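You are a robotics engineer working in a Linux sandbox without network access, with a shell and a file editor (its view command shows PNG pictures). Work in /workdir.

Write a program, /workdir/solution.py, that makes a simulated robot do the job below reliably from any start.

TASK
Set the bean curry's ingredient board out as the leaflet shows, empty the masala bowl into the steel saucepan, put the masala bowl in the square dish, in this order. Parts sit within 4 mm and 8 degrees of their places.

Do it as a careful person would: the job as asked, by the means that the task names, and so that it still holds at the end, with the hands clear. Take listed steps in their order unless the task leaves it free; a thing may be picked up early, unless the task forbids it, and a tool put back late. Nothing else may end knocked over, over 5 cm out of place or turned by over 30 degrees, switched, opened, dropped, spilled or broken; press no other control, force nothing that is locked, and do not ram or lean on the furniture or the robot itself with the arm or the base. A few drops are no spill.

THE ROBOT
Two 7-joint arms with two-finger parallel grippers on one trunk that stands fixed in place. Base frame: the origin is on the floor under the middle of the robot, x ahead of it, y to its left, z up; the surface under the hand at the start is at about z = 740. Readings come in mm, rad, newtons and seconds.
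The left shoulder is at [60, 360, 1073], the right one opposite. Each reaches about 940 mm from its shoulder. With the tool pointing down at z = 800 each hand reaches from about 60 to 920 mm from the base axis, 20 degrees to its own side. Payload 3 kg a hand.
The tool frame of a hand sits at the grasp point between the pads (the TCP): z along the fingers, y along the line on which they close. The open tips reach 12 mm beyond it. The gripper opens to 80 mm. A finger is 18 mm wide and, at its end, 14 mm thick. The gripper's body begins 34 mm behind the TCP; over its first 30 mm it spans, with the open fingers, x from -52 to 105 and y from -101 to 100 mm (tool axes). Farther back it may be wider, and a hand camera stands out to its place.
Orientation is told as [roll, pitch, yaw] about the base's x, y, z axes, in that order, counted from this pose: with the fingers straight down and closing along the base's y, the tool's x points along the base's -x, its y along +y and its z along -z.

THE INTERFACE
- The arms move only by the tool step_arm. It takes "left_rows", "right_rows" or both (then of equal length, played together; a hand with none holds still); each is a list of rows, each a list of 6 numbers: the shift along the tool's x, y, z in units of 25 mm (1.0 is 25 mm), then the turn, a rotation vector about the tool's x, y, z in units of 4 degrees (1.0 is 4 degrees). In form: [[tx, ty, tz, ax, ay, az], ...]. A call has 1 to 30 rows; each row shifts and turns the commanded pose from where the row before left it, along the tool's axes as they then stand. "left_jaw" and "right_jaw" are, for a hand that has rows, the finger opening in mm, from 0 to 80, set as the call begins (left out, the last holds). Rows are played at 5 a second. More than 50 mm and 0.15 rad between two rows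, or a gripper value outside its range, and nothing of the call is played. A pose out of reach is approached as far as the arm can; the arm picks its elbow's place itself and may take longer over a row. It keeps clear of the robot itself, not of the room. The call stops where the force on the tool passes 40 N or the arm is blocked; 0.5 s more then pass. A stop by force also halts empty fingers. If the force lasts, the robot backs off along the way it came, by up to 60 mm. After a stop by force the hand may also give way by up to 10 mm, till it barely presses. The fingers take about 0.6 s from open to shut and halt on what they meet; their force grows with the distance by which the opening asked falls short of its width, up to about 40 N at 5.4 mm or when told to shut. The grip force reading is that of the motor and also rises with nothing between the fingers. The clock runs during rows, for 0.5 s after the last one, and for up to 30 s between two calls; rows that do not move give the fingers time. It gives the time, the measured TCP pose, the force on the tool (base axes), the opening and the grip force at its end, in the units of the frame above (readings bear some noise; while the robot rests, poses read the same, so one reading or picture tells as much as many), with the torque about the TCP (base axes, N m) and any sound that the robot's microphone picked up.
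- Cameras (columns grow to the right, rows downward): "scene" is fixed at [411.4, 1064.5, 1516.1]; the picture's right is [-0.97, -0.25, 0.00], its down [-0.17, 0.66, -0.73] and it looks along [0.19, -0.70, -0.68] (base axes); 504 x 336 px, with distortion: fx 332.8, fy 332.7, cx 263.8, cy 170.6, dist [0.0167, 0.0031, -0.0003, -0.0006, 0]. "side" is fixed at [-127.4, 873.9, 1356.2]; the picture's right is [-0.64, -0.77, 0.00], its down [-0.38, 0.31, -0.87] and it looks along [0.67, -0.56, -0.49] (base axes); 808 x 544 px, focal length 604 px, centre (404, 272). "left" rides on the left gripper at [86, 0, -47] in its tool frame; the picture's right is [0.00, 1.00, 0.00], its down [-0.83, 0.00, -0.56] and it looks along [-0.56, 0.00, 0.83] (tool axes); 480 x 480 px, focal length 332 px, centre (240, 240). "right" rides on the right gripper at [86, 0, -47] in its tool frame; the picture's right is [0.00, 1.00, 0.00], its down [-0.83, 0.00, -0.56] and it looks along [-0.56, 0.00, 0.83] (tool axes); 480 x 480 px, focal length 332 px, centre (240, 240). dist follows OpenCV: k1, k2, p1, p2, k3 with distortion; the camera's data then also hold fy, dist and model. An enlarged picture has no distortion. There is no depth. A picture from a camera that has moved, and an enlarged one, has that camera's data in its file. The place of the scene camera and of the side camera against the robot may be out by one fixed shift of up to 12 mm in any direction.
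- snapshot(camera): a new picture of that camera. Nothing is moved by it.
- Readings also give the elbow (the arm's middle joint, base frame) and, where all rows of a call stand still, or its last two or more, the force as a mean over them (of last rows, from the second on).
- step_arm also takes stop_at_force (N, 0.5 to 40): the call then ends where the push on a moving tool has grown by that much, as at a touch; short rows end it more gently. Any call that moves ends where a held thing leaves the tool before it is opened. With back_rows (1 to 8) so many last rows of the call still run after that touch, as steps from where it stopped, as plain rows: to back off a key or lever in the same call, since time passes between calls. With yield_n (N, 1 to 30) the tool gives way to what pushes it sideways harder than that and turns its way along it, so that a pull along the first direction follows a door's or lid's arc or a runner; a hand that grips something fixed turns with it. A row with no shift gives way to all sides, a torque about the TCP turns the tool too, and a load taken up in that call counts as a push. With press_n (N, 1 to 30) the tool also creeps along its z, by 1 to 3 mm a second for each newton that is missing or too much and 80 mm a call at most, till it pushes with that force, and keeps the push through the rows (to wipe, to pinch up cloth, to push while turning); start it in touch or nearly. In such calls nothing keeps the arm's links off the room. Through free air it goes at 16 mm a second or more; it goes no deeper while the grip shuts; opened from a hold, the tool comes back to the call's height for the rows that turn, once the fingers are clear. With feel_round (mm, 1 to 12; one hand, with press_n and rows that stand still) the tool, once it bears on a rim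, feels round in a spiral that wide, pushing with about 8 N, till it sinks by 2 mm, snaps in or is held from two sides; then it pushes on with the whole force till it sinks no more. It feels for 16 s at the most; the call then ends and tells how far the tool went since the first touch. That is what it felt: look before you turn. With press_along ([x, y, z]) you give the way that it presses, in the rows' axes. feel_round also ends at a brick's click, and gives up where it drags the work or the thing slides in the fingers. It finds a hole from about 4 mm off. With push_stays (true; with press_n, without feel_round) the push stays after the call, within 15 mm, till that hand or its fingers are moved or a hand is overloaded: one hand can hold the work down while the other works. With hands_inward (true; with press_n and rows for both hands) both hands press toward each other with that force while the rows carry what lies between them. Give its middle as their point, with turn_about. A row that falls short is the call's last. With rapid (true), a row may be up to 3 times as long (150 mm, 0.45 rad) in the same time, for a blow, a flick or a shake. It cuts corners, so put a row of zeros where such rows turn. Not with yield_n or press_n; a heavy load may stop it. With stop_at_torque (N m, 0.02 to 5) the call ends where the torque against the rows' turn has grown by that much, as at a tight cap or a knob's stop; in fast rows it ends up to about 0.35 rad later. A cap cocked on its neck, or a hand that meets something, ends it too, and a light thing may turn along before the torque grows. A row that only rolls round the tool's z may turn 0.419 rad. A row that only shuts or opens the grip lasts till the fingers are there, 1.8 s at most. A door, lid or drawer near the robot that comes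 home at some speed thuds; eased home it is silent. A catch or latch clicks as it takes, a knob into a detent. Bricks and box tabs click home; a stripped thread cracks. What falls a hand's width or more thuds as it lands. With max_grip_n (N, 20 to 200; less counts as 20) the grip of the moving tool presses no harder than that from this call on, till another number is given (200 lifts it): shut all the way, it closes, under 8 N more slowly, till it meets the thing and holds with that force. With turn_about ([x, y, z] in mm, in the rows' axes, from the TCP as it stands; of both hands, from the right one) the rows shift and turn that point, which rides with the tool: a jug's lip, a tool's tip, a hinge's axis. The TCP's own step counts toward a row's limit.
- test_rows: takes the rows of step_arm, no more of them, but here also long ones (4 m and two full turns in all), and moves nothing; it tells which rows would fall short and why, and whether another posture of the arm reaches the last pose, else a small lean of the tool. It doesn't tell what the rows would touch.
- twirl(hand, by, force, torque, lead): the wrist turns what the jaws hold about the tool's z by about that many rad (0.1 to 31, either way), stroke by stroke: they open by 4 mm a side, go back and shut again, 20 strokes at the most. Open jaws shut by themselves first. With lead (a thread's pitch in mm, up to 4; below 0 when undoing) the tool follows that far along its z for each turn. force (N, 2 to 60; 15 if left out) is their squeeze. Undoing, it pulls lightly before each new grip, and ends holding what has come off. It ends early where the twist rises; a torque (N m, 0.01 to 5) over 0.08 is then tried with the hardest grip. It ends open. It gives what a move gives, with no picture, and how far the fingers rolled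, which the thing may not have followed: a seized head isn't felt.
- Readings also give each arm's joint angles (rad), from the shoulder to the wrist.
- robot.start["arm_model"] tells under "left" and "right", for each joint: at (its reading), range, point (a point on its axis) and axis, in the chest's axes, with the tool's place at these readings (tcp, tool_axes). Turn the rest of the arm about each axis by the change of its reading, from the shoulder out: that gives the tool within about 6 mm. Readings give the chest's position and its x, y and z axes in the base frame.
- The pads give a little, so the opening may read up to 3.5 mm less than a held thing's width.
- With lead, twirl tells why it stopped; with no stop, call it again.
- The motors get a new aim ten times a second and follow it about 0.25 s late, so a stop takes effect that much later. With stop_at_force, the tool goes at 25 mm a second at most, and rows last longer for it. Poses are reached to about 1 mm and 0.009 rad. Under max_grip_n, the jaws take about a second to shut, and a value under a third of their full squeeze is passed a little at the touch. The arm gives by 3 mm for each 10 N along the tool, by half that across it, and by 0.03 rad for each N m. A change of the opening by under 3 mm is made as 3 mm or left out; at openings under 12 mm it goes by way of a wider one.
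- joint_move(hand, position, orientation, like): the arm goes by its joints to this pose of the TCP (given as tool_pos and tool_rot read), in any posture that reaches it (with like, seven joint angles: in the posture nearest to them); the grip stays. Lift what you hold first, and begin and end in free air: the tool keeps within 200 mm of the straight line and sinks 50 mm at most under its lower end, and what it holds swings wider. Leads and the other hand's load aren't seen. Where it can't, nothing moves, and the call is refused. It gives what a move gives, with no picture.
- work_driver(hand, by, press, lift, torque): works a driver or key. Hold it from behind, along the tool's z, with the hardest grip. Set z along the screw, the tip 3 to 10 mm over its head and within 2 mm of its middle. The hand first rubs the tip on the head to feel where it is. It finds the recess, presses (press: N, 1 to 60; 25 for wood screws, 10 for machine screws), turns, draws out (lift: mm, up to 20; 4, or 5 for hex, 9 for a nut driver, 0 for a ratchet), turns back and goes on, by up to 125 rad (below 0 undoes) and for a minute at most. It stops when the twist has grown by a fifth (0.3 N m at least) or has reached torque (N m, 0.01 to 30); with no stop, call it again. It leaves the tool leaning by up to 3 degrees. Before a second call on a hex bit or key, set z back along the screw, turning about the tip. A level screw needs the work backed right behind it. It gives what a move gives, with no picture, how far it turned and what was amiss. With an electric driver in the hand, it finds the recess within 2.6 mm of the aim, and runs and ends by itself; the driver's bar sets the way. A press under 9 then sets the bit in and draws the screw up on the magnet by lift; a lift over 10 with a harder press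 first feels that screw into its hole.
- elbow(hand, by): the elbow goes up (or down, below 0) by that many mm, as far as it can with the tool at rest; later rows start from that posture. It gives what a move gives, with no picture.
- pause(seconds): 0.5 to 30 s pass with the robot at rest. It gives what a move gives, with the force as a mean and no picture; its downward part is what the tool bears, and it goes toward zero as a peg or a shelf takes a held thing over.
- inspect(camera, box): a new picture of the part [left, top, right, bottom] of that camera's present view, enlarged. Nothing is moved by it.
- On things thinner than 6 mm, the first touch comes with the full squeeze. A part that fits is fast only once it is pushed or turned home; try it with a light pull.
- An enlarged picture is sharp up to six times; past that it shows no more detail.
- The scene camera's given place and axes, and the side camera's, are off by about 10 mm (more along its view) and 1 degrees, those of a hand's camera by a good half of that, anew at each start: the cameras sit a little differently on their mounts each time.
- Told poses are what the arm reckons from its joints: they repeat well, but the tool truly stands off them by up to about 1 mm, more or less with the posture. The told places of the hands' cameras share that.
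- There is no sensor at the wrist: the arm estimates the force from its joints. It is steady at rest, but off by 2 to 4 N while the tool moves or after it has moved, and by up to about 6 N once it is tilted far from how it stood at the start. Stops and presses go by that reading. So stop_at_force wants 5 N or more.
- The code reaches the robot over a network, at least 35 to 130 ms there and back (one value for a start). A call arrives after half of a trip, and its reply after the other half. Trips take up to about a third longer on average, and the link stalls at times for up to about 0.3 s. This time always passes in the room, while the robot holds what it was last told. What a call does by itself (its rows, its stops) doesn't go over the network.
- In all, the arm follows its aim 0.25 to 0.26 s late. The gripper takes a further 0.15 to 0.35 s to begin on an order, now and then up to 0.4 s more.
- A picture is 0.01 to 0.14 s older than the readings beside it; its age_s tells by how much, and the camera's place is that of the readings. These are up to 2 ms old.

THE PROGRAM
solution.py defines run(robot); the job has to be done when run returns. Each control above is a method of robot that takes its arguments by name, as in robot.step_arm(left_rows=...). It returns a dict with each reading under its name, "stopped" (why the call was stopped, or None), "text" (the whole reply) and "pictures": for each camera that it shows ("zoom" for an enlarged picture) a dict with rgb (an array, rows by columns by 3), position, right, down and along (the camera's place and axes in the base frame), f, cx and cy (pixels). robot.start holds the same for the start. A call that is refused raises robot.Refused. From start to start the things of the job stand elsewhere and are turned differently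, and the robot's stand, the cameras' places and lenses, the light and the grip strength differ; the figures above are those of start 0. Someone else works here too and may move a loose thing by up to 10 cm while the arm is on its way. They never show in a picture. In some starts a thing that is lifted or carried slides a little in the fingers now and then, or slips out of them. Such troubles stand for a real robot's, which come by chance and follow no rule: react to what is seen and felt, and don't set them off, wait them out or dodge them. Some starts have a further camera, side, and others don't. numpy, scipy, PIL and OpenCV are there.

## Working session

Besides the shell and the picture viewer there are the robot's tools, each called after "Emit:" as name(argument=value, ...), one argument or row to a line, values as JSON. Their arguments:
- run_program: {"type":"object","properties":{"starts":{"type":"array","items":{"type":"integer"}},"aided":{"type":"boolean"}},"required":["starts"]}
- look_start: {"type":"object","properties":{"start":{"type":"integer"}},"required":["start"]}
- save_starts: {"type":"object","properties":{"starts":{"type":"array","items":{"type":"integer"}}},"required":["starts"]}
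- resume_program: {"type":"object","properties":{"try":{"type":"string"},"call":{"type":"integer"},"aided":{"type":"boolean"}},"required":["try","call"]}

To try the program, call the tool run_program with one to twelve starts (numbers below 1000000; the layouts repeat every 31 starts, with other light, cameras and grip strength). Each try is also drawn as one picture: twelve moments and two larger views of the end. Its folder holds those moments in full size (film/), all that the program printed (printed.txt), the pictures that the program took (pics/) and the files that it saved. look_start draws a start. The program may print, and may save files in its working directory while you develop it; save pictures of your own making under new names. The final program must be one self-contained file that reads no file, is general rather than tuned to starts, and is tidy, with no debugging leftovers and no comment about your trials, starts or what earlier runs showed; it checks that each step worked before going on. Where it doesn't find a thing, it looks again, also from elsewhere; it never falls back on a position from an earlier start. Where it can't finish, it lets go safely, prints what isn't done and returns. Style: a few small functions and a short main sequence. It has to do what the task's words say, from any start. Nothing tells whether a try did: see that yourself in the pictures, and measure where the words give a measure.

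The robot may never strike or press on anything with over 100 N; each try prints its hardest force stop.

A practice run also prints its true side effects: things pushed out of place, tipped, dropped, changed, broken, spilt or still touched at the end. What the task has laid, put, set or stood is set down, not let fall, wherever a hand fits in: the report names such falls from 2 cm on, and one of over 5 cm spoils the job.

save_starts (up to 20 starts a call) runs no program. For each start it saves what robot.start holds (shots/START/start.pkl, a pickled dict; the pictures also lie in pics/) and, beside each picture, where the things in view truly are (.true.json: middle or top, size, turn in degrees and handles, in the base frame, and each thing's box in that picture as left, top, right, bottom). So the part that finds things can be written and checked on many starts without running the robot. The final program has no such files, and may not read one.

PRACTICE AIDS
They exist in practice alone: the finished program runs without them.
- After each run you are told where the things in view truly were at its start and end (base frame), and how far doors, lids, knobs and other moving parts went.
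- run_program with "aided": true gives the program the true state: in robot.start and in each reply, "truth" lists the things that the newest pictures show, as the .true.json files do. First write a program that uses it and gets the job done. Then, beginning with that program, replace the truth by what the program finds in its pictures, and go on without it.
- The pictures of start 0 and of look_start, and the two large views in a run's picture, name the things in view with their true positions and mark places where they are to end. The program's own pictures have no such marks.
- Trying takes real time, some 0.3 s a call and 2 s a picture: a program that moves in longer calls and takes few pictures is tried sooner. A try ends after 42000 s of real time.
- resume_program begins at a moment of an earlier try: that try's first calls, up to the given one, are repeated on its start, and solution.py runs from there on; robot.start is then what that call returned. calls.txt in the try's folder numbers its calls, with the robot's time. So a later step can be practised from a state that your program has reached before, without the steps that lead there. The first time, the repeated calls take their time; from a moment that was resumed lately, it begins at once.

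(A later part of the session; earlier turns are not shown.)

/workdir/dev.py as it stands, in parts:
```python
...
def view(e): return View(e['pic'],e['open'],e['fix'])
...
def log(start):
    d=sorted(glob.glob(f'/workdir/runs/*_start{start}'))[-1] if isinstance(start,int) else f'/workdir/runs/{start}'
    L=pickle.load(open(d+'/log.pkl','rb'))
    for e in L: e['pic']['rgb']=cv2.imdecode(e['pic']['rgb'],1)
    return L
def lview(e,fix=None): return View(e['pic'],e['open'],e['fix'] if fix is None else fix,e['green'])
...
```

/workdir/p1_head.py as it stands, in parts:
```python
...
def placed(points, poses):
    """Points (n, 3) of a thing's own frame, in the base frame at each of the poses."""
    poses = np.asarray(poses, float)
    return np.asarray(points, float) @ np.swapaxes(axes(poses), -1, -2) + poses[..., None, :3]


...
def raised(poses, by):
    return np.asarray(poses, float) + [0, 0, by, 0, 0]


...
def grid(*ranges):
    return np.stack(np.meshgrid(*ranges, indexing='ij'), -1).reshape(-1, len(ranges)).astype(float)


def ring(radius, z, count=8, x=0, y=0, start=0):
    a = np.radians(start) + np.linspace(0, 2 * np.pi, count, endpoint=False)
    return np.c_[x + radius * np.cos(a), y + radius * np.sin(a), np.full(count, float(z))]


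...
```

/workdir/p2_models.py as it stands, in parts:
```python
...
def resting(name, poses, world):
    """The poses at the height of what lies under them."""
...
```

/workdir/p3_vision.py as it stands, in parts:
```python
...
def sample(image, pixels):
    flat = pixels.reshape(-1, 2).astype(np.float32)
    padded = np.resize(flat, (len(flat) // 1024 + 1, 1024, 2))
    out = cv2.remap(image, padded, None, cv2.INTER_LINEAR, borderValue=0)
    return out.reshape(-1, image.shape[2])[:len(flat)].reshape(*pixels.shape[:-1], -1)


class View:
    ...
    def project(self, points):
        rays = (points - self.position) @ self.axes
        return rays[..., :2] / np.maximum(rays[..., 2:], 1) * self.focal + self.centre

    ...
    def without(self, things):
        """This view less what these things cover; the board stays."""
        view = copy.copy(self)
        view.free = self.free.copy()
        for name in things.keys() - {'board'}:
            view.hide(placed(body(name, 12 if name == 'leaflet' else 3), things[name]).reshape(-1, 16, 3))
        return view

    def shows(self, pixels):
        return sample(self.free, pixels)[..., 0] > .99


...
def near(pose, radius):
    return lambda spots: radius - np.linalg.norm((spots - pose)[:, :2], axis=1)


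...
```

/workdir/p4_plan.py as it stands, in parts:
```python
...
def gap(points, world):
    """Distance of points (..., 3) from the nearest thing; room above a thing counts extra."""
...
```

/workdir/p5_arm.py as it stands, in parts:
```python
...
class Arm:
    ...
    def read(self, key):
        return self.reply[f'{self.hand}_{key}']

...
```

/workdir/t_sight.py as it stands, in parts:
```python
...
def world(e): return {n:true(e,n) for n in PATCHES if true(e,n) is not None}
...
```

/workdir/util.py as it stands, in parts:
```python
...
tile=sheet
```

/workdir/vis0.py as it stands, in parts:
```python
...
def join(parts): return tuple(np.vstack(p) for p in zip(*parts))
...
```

```bash
cd /workdir && grep -h sight_glass runs/019_*/notes.txt runs/020_*/notes.txt runs/017_*/notes.txt | sed -E 's/ +/ /g; s/\[ /[/g; s/array//' | cut -c1-120; cat > t1.py <<'E'
from dev import *
ims=[]
for d in sorted(glob.glob('runs/019_*')+glob.glob('runs/020_*')):
    L=log(d[5:]); N=open(d+'/notes.txt').read().split('\n')
    for l in N:
        if 'sight_glass' in l and 'None' in l:
            e=L[int(l.split()[2])]; v=lview(e); c=np.int32(v.project(e['world']['bowl'][:3]+[0,0,15]))
            ims.append(cv2.resize(e['pic']['rgb'][c[1]-90:c[1]+90,c[0]-90:c[0]+90],None,fx=2.5,fy=2.5,interpolation=cv2.INTER_CUBIC))
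tile(ims[:6],3,'a')
E
python3 t1.py
```

```text
605.6 sight_glass 75 [557.3 -347.6 744. 350. 0. ] (([1.3, 2.2]), np.float64(0.35)) ERR [1.3 1.4 0. ]
598.2 sight_glass 70 None None
620.4 sight_glass 71 [538.5 -362.8 744. 350. 0. ] (([-0.6, -3. ]), np.float64(0.28)) ERR [-0.5 -1.8 0. ]
572.1 sight_glass 72 [422.9 -275.5 744. 340. 0. ] (([2.5, 0.4]), np.float64(0.43)) ERR [0.9 1.5 0. ]
633.6 sight_glass 75 [416. -431.2 744. 310. 0. ] (([0.7, 2.5]), np.float64(0.42)) ERR [1. 1.8 0. ]
630.1 sight_glass 78 [525.8 -419.7 744. 10. 0. ] (([-1.2, 2.2]), np.float64(0.27)) ERR [-1.2 1.3 -0. ]
636.1 sight_glass 73 [485.5 -416.9 744. 290. 0. ] (([-0.5, 2.3]), np.float64(0.43)) ERR [-0.5 2.1 -0. ]
621.1 sight_glass 74 [474.6 -463.9 744. 60. 0. ] (([0.3, 3.1]), np.float64(0.31)) ERR [-0.4 2.1 0. ]
626.6 sight_glass 70 [495.3 -377.1 744. 330. 0. ] (([0.4, 0.1]), np.float64(0.32)) ERR [0.3 0.9 -0. ]
577.8 sight_glass 70 [519.5 -305.3 744. 20. 0. ] (([-0.1, 2.1]), np.float64(0.33)) ERR [-0.5 1.7 -0. ]
563.6 sight_glass 73 [475.2 -341.4 744. 10. 0. ] (([0.6, 1.1]), np.float64(0.4)) ERR [0.2 2.6 -0. ]
581.7 sight_glass 72 [457.7 -268.6 744. 10. 0. ] (([-2.7, 2.3]), np.float64(0.48)) ERR [-1.3 1.4 0. ]
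597.5 sight_glass 72 None None
618.7 sight_glass 73 None None
627.4 sight_glass 74 [508.8 -362.7 744. 0. 0. ] (([-0.4, -1.7]), np.float64(0.37)) ERR [-1.2 -0.7 -0. ]
690.3 sight_glass 80 None None
693.0 sight_glass 81 [561.7 -466. 744. 330. 0. ] (([-3.2, -0.2]), np.float64(0.35)) ERR [-2.3 -0. 0. ]
592.5 sight_glass 76 [516. -384. 744. 350. 0.] (([-1. , 3.6]), np.float64(0.28)) ERR [1. 1. 0.]
564.3 sight_glass 74 None None
585.6 sight_glass 75 [528.6 -421.6 744. 20. 0. ] (([-0. , 0.3]), np.float64(0.51)) ERR [1.6 -1.6 -0. ]
602.3 sight_glass 76 [553.1 -371.7 744. 340. 0. ] (([-0.4, 2.9]), np.float64(0.45)) ERR [0.1 0.3 0. ]
590.5 sight_glass 74 [475.5 -164.7 744. 180. 0. ] (([-2.2, 1.5]), np.float64(0.66)) ERR [-2.5 0.3 -0. ]
683.4 sight_glass 77 [549.1 -364.3 744. 10. 0. ] (([-1.5, 0.5]), np.float64(0.42)) ERR [-0.9 -0.3 0. ]
617.5 sight_glass 72 [520.1 -368.3 744. 330. 0. ] (([-1.6, -0.1]), np.float64(0.42)) ERR [-1.9 1.7 0. ]
760.5 sight_glass 91 None None
763.3 sight_glass 92 [569.6 -418.6 744. 0. 0. ] (([-0.6, -3.1]), np.float64(0.39)) ERR [-1.4 -0.6 -0. ]
603.0 sight_glass 72 [373.3 -141.8 740. 0. 0. ] (([-70. , 110.3]), np.float64(1.05)) ERR [0.3 2.2 0. ]
613.9 sight_glass 74 [371.8 -143.5 740. 0. 0. ] (([-71.3, 108.4]), np.float64(0.35)) ERR [-1.2 0.5 0. ]
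636.9 sight_glass 76 [446. -252.9 744. 10. 0. ] (([3.1, 0.6]), np.float64(0.41)) ERR [2. 1.1 0. ]
598.2 sight_glass 71 [487.9 -364.7 744. 190. 0. ] (([1. , -0.7]), np.float64(0.47)) ERR [-0.1 0.3 -0. ]
578.4 sight_glass 70 [467.9 -285.3 744. 180. 0. ] (([-0.3, 1.6]), np.float64(0.39)) ERR [-1.1 1.7 0. ]
597.2 sight_glass 73 [428.7 -311.6 744. 0. 0. ] (([1.2, 0.7]), np.float64(0.39)) ERR [0.7 2.4 -0. ]
582.2 sight_glass 73 [484. -220.9 744. 250. 0. ] (([-0. , 3.7]), np.float64(0.37)) ERR [-0. 2.1 -0. ]
```

View /workdir/v/a.png

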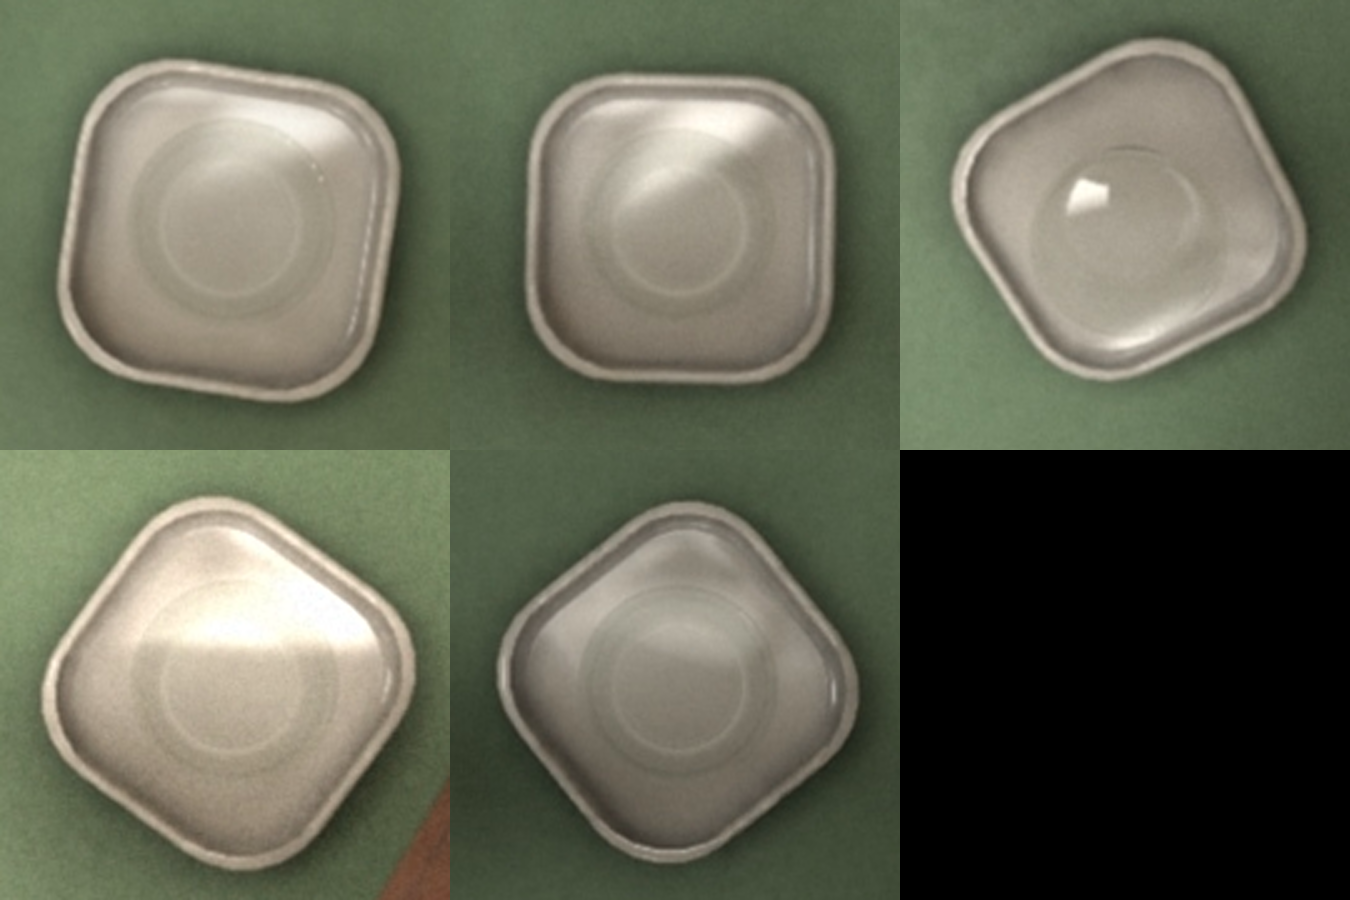

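```bash
cd /workdir && cat > t1.py <<'E'
from dev import *
def step(v,poses):
    t=[]
    for r in (25.5,32.5):
        px=v.project(placed(np.vstack([ring(r+d,35,48) for d in (-1.5,0,1.5)]),poses)); s=sample(v.tint,px)
        t.append(s[...,0]+s[...,1])
    return np.median(t[1]-t[0],-1)
for d in sorted(glob.glob('runs/019_*')+glob.glob('runs/020_*')+glob.glob('runs/017_*')):
    L=log(d[5:]); N=open(d+'/notes.txt').read().split('\n')
    out=[]
    for l in N:
        if 'sight_glass' in l or (' sight ' in l and l.split()[3]=='dish'):
            e=L[int(l.split()[2])]; v=lview(e)
            if e['load']: continue
            n='bowl' if 'glass' in l else 'dish'
            c=e['world'][n].copy(); c[2]=744 if n=='dish' else c[2]; c[3]=0
            P=c+grid(range(-10,11),range(-10,11),[0],[0],[0]); s=step(v,P); b=s.argmax()
            out.append(f"{n} {s[b]:.3f} min {s.min():.3f} {(P[b]-e['truth'].get(n,c))[:2].round(1)}")
    print(d[5:], ' | '.join(out))
E
python3 t1.py
```

```text
017_start104 dish 0.001 min -0.016 [1.6 1.2] | bowl 0.015 min -0.005 [-0.3 -0.2]
017_start105 dish 0.005 min -0.018 [3.1 4.8] | bowl 0.029 min -0.009 [-1.8  2.5] | bowl 0.035 min -0.004 [-1.8  1.5]
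017_start106 dish 0.004 min -0.014 [-7.1 -0.2] | bowl 0.001 min -0.083 [-9.1 -9.8] | dish 0.002 min -0.008 [ 3.3 -3.1] | bowl 0.001 min -0.082 [10.3 -4.8] | bowl 0.024 min -0.009 [2.  1.5]
017_start107 
017_start119 dish 0.004 min -0.009 [ 7.2 -0.6] | bowl 0.029 min -0.008 [-0.1 -0. ]
017_start123 dish 0.000 min -0.018 [4.3 3.3] | bowl 0.023 min -0.005 [-1.7  3.1]
017_start96 dish -0.001 min -0.014 [-10.7  -0. ] | bowl 0.023 min -0.008 [-0.6  2.7]
017_start99 dish 0.002 min -0.005 [ 0.4 -8.1] | bowl 0.030 min -0.007 [-0.   2.4]
019_start108 dish 0.002 min -0.014 [-0.4 12.9] | bowl 0.020 min -0.008 [1.  1.2]
019_start109 dish 0.002 min -0.011 [3.  5.4] | bowl 0.031 min -0.011 [-1.   0.1] | bowl 0.027 min -0.015 [1.  0.1]
019_start111 dish 0.000 min -0.018 [-8.9  1.4] | bowl 0.035 min -0.015 [1.4 0.1]
019_start112 dish 0.003 min -0.012 [ 7.7 -2.6] | bowl 0.030 min -0.014 [1.2 2.3]
019_start113 dish 0.003 min -0.020 [1. 8.] | bowl 0.021 min -0.011 [0.1 0.1]
019_start114 dish 0.008 min -0.021 [7.4 4.3] | bowl 0.029 min -0.011 [-0.   2.8]
019_start115 dish 0.001 min -0.019 [-5.2 -0.6] | dish 0.006 min -0.008 [-8.7  3.8] | bowl 0.023 min -0.005 [0.4 2. ]
019_start116 dish 0.001 min -0.018 [-3.5 -2.7] | bowl 0.025 min -0.007 [-0.   0.8]
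019_start117 dish 0.003 min -0.021 [ 2.7 -4.9] | bowl 0.033 min -0.005 [0.5 0.6]
019_start118 dish 0.000 min -0.011 [-0.5  9.4] | bowl 0.019 min -0.013 [-0.4  3.5]
019_start120 dish 0.002 min -0.021 [-3.6  1.5] | bowl 0.030 min -0.014 [-0.6  1.1]
019_start122 dish 0.001 min -0.020 [-2.2  3.2] | bowl 0.025 min -0.010 [-1.8  2. ] | bowl 0.026 min -0.018 [ 1.2 -0. ] | bowl 0.026 min -0.011 [ 0.2 -0. ]
020_start101 dish -0.000 min -0.021 [-2.3  3.3] | bowl 0.029 min -0.009 [-2.2  1.2] | bowl 0.032 min -0.004 [-0.2  0.2]
020_start110 dish 0.001 min -0.020 [-0.1  0.4] | bowl 0.036 min -0.012 [1.  0.3]
020_start113 dish 0.002 min -0.009 [3.4 2.3] | bowl 0.020 min -0.005 [-1.4  2.1] | bowl 0.020 min -0.012 [ 2.6 -0.9]
020_start121 dish 0.001 min -0.013 [-0.3  9.7] | bowl 0.024 min -0.011 [-0.4  0.4]
020_start93 dish 0.000 min -0.013 [-2.3  4.4] | bowl 0.032 min -0.016 [-2.2 -0.2]
020_start98 dish 0.005 min -0.014 [0.3 6.9] | bowl 0.027 min -0.008 [-0.4 -0.7]
```

```bash
cd /workdir && cat > t1.py <<'E'
from dev import *
def sight_glass(name, view, world):
    steps, others = range(-70, 71, 2), without(without(world, name), 'dish')
    poses = resting(name, world[name] + grid(steps, steps, [0], [0], [0]), world)
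    poses = poses[gap(raised(poses, 5)[:, :3], others) > 25]
    inner, outer = (view.project(placed(ring(radius, 35, 120), poses)) for radius in (25.5, 32.5))
    rise = (sample(view.tint, outer) - sample(view.tint, inner))[..., :2].sum(-1) * view.shows(outer)
    step = abs(np.median(rise, 1))
    far=np.linalg.norm((poses-poses[step.argmax()])[:,:2],axis=1)>15
    return poses[step.argmax()], step.max(), step[far].max()
for d in sorted(glob.glob('runs/019_*')+glob.glob('runs/020_*')+glob.glob('runs/017_*')):
    L=log(d[5:]); N=open(d+'/notes.txt').read().split('\n')
    out=[]
    for l in N:
        if 'sight_glass' in l or (' sight ' in l and l.split()[3]=='dish'):
            e=L[int(l.split()[2])]; v=lview(e)
            if e['load']: continue
            n='bowl' if 'glass' in l else 'dish'
            W=dict(e['world']); W['bowl']=W[n]
            p,s,s2=sight_glass('bowl',v,W)
            out.append(f"{n} {s:.3f}/{s2:.3f} {(p-e['truth'].get(n,p))[:2].round(1)}")
    print(d[5:], ' | '.join(out))
E
time python3 t1.py
```

```text
017_start104 dish 0.084/0.027 [-51.4  61.2] | bowl 0.032/0.029 [-14.3  21.8]
017_start105 dish 0.035/0.030 [23.1 -8.2] | bowl 0.031/0.028 [-0.8  2.5] | bowl 0.039/0.038 [15.2 24.5]
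017_start106 dish 0.070/0.049 [-67.1  23.8] | bowl 0.083/0.062 [0.9 0.2] | dish 0.065/0.044 [-67.7  23.9] | bowl 0.091/0.043 [-1.7  0.2] | bowl 0.039/0.037 [-67.   26.5]
017_start107 
017_start119 dish 0.042/0.029 [-59.8  35.4] | bowl 0.050/0.031 [-63.1  33. ]
017_start123 dish 0.030/0.026 [20.3 21.3] | bowl 0.029/0.029 [-48.7 -61.9]
017_start96 dish 0.030/0.029 [-54.7  60. ] | bowl 0.037/0.032 [17.4 25.7]
017_start99 dish 0.033/0.026 [-59.6  35.9] | bowl 0.034/0.034 [-0.   0.4]
019_start108 dish 0.035/0.030 [-18.4  20.9] | bowl 0.045/0.038 [-18.   21.2]
019_start109 dish 0.028/0.027 [-61.  -34.6] | bowl 0.032/0.030 [ 0.  -0.9] | bowl 0.037/0.029 [-56.  -42.9]
019_start111 dish 0.031/0.026 [23.1 15.4] | bowl 0.037/0.037 [2.4 1.1]
019_start112 dish 0.030/0.027 [-10.3  23.4] | bowl 0.034/0.032 [22.2 15.3]
019_start113 dish 0.025/0.025 [-27.  -4.] | bowl 0.026/0.024 [28.1  7.1]
019_start114 dish 0.039/0.037 [ 23.4 -13.7] | bowl 0.038/0.033 [-70.   -8.2]
019_start115 dish 0.035/0.034 [ 22.8 -16.6] | dish 0.043/0.037 [40.3 70.8] | bowl 0.029/0.027 [-52.6  61. ]
019_start116 dish 0.043/0.026 [-67.5  19.3] | bowl 0.044/0.032 [-68.   22.8]
019_start117 dish 0.028/0.023 [ 17.7 -18.9] | bowl 0.034/0.033 [-0.5 -0.4]
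019_start118 dish 0.034/0.030 [ 19.5 -19.6] | bowl 0.033/0.031 [ 15.6 -20.5]
019_start120 dish 0.037/0.031 [ 17.4 -24.5] | bowl 0.037/0.033 [-12.6  21.1]
019_start122 dish 0.028/0.028 [15.8 23.2] | bowl 0.028/0.027 [21.2 -9. ] | bowl 0.028/0.028 [-68.8  13. ] | bowl 0.027/0.026 [-0.8  1. ]
020_start101 dish 0.056/0.037 [-42.3  67.3] | bowl 0.050/0.032 [-21.2 -15.8] | bowl 0.032/0.030 [-1.2  0.2]
020_start110 dish 0.032/0.032 [19.9 21.4] | bowl 0.041/0.039 [ 24.  -16.7]
020_start113 dish 0.026/0.026 [28.4  3.3] | bowl 0.031/0.027 [  7.6 -27.9] | bowl 0.038/0.031 [35.6 -1.9]
020_start121 dish 0.033/0.033 [23.7 15.7] | bowl 0.030/0.027 [-69.4   9.4]
020_start93 dish 0.032/0.031 [22.7 17.4] | bowl 0.039/0.038 [19.8 16.8]
020_start98 dish 0.037/0.035 [22.3 16.9] | bowl 0.035/0.034 [ 18.6 -20.7]
real	0m8.305s
user	0m8.402s
sys	0m0.407s
```

```bash
cd /workdir && python3 - <<'E'
s=open('t1.py').read()
a=s.index('def sight_glass'); b=s.index('for d in')
s=s[:a]+'''def sight_glass(name, view, world):
    steps = range(-70, 71, 2)
    poses = resting(name, world[name] + grid(steps, steps, [0], [0], [0]), world)
    poses = poses[(gap(raised(poses, 5)[:, :3], without(world, name)) > 36) | (near(world['dish'], 12)(poses) > 0)]
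    inner, outer = (view.project(placed(ring(radius, 35, 120), poses)) for radius in (25.5, 32.5))
    rise = (sample(view.tint, outer) - sample(view.tint, inner))[..., :2].sum(-1) * view.shows(outer)
    low, high = np.percentile(rise.reshape(-1, 12, 10).mean(2), (30, 70), axis=1)
    step = np.maximum(low, -high)
    far=np.linalg.norm((poses-poses[step.argmax()])[:,:2],axis=1)>15
    return poses[step.argmax()], step.max(), step[far].max()
'''+s[b:]
open('t1.py','w').write(s)
E
time python3 t1.py
```

```text
017_start104 dish 0.009/0.005 [  4.6 -14.8] | bowl 0.012/0.004 [ 1.7 -0.2]
017_start105 dish 0.006/0.005 [13.1 -2.2] | bowl 0.028/0.003 [-2.8  2.5] | bowl 0.035/0.003 [-0.8  0.5]
017_start106 dish 0.005/0.003 [-69.1  63.8] | bowl 0.075/0.037 [0.9 2.2] | dish 0.005/0.004 [-67.7 -68.1] | bowl 0.076/0.034 [-1.7  2.2] | bowl 0.026/0.008 [3.  0.5]
017_start107 
017_start119 dish 0.005/0.004 [-65.8  61.4] | bowl 0.023/0.008 [0.9 1. ]
017_start123 dish 0.006/0.006 [-61.7  73.3] | bowl 0.019/0.004 [-0.7  2.1]
017_start96 dish 0.005/0.004 [-14.7 -12. ] | bowl 0.021/0.003 [1.4 3.7]
017_start99 dish 0.009/0.004 [70.4 63.9] | bowl 0.029/0.008 [-0.   0.4]
019_start108 dish 0.010/0.004 [17.6 -5.1] | bowl 0.021/0.003 [-0.   1.2]
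019_start109 dish 0.009/0.003 [  9.  -10.6] | bowl 0.030/0.006 [0.  1.1] | bowl 0.024/0.002 [ 2.  -0.9]
019_start111 dish 0.007/0.007 [  9.1 -14.6] | bowl 0.037/-0.000 [0.4 1.1]
019_start112 dish 0.006/0.005 [  1.7 -16.6] | bowl 0.028/0.004 [0.2 1.3]
019_start113 dish 0.008/0.005 [ 7. -4.] | bowl 0.020/0.001 [0.1 1.1]
019_start114 dish 0.011/0.007 [-60.6  60.3] | bowl 0.027/0.009 [-0.   1.8]
019_start115 dish 0.007/0.005 [14.8 -6.6] | dish 0.007/0.005 [ 2.3 -7.2] | bowl 0.023/0.002 [-0.6  3. ]
019_start116 dish 0.006/0.004 [  2.5 -16.7] | bowl 0.025/0.006 [-0.   0.8]
019_start117 dish 0.011/0.003 [ 13.7 -14.9] | bowl 0.028/0.001 [-0.5 -0.4]
019_start118 dish 0.006/0.004 [15.5 -9.6] | bowl 0.016/0.003 [1.6 3.5]
019_start120 dish 0.011/0.009 [ -8.6 -16.5] | bowl 0.029/0.004 [-0.6  1.1]
019_start122 dish 0.008/0.006 [  9.8 -16.8] | bowl 0.024/0.010 [-0.8 -1. ] | bowl 0.026/0.006 [-0.8 -1. ] | bowl 0.027/0.013 [-0.8 -1. ]
020_start101 dish 0.009/0.008 [ 13.7 -10.7] | bowl 0.025/0.005 [-1.2  0.2] | bowl 0.029/0.004 [-1.2  0.2]
020_start110 dish 0.009/0.005 [  7.9 -16.6] | bowl 0.032/0.004 [2.  1.3]
020_start113 dish 0.005/0.005 [  2.4 -12.7] | bowl 0.020/0.008 [-0.4  2.1] | bowl 0.019/0.007 [1.6 0.1]
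020_start121 dish 0.005/0.003 [13.7  7.7] | bowl 0.026/0.002 [ 0.6 -0.6]
020_start93 dish 0.007/0.006 [  8.7 -12.6] | bowl 0.031/-0.000 [-2.2  0.8]
020_start98 dish 0.008/0.003 [18.3  0.9] | bowl 0.025/0.002 [ 0.6 -0.7]
real	0m3.999s
user	0m4.085s
sys	0m0.104s
```

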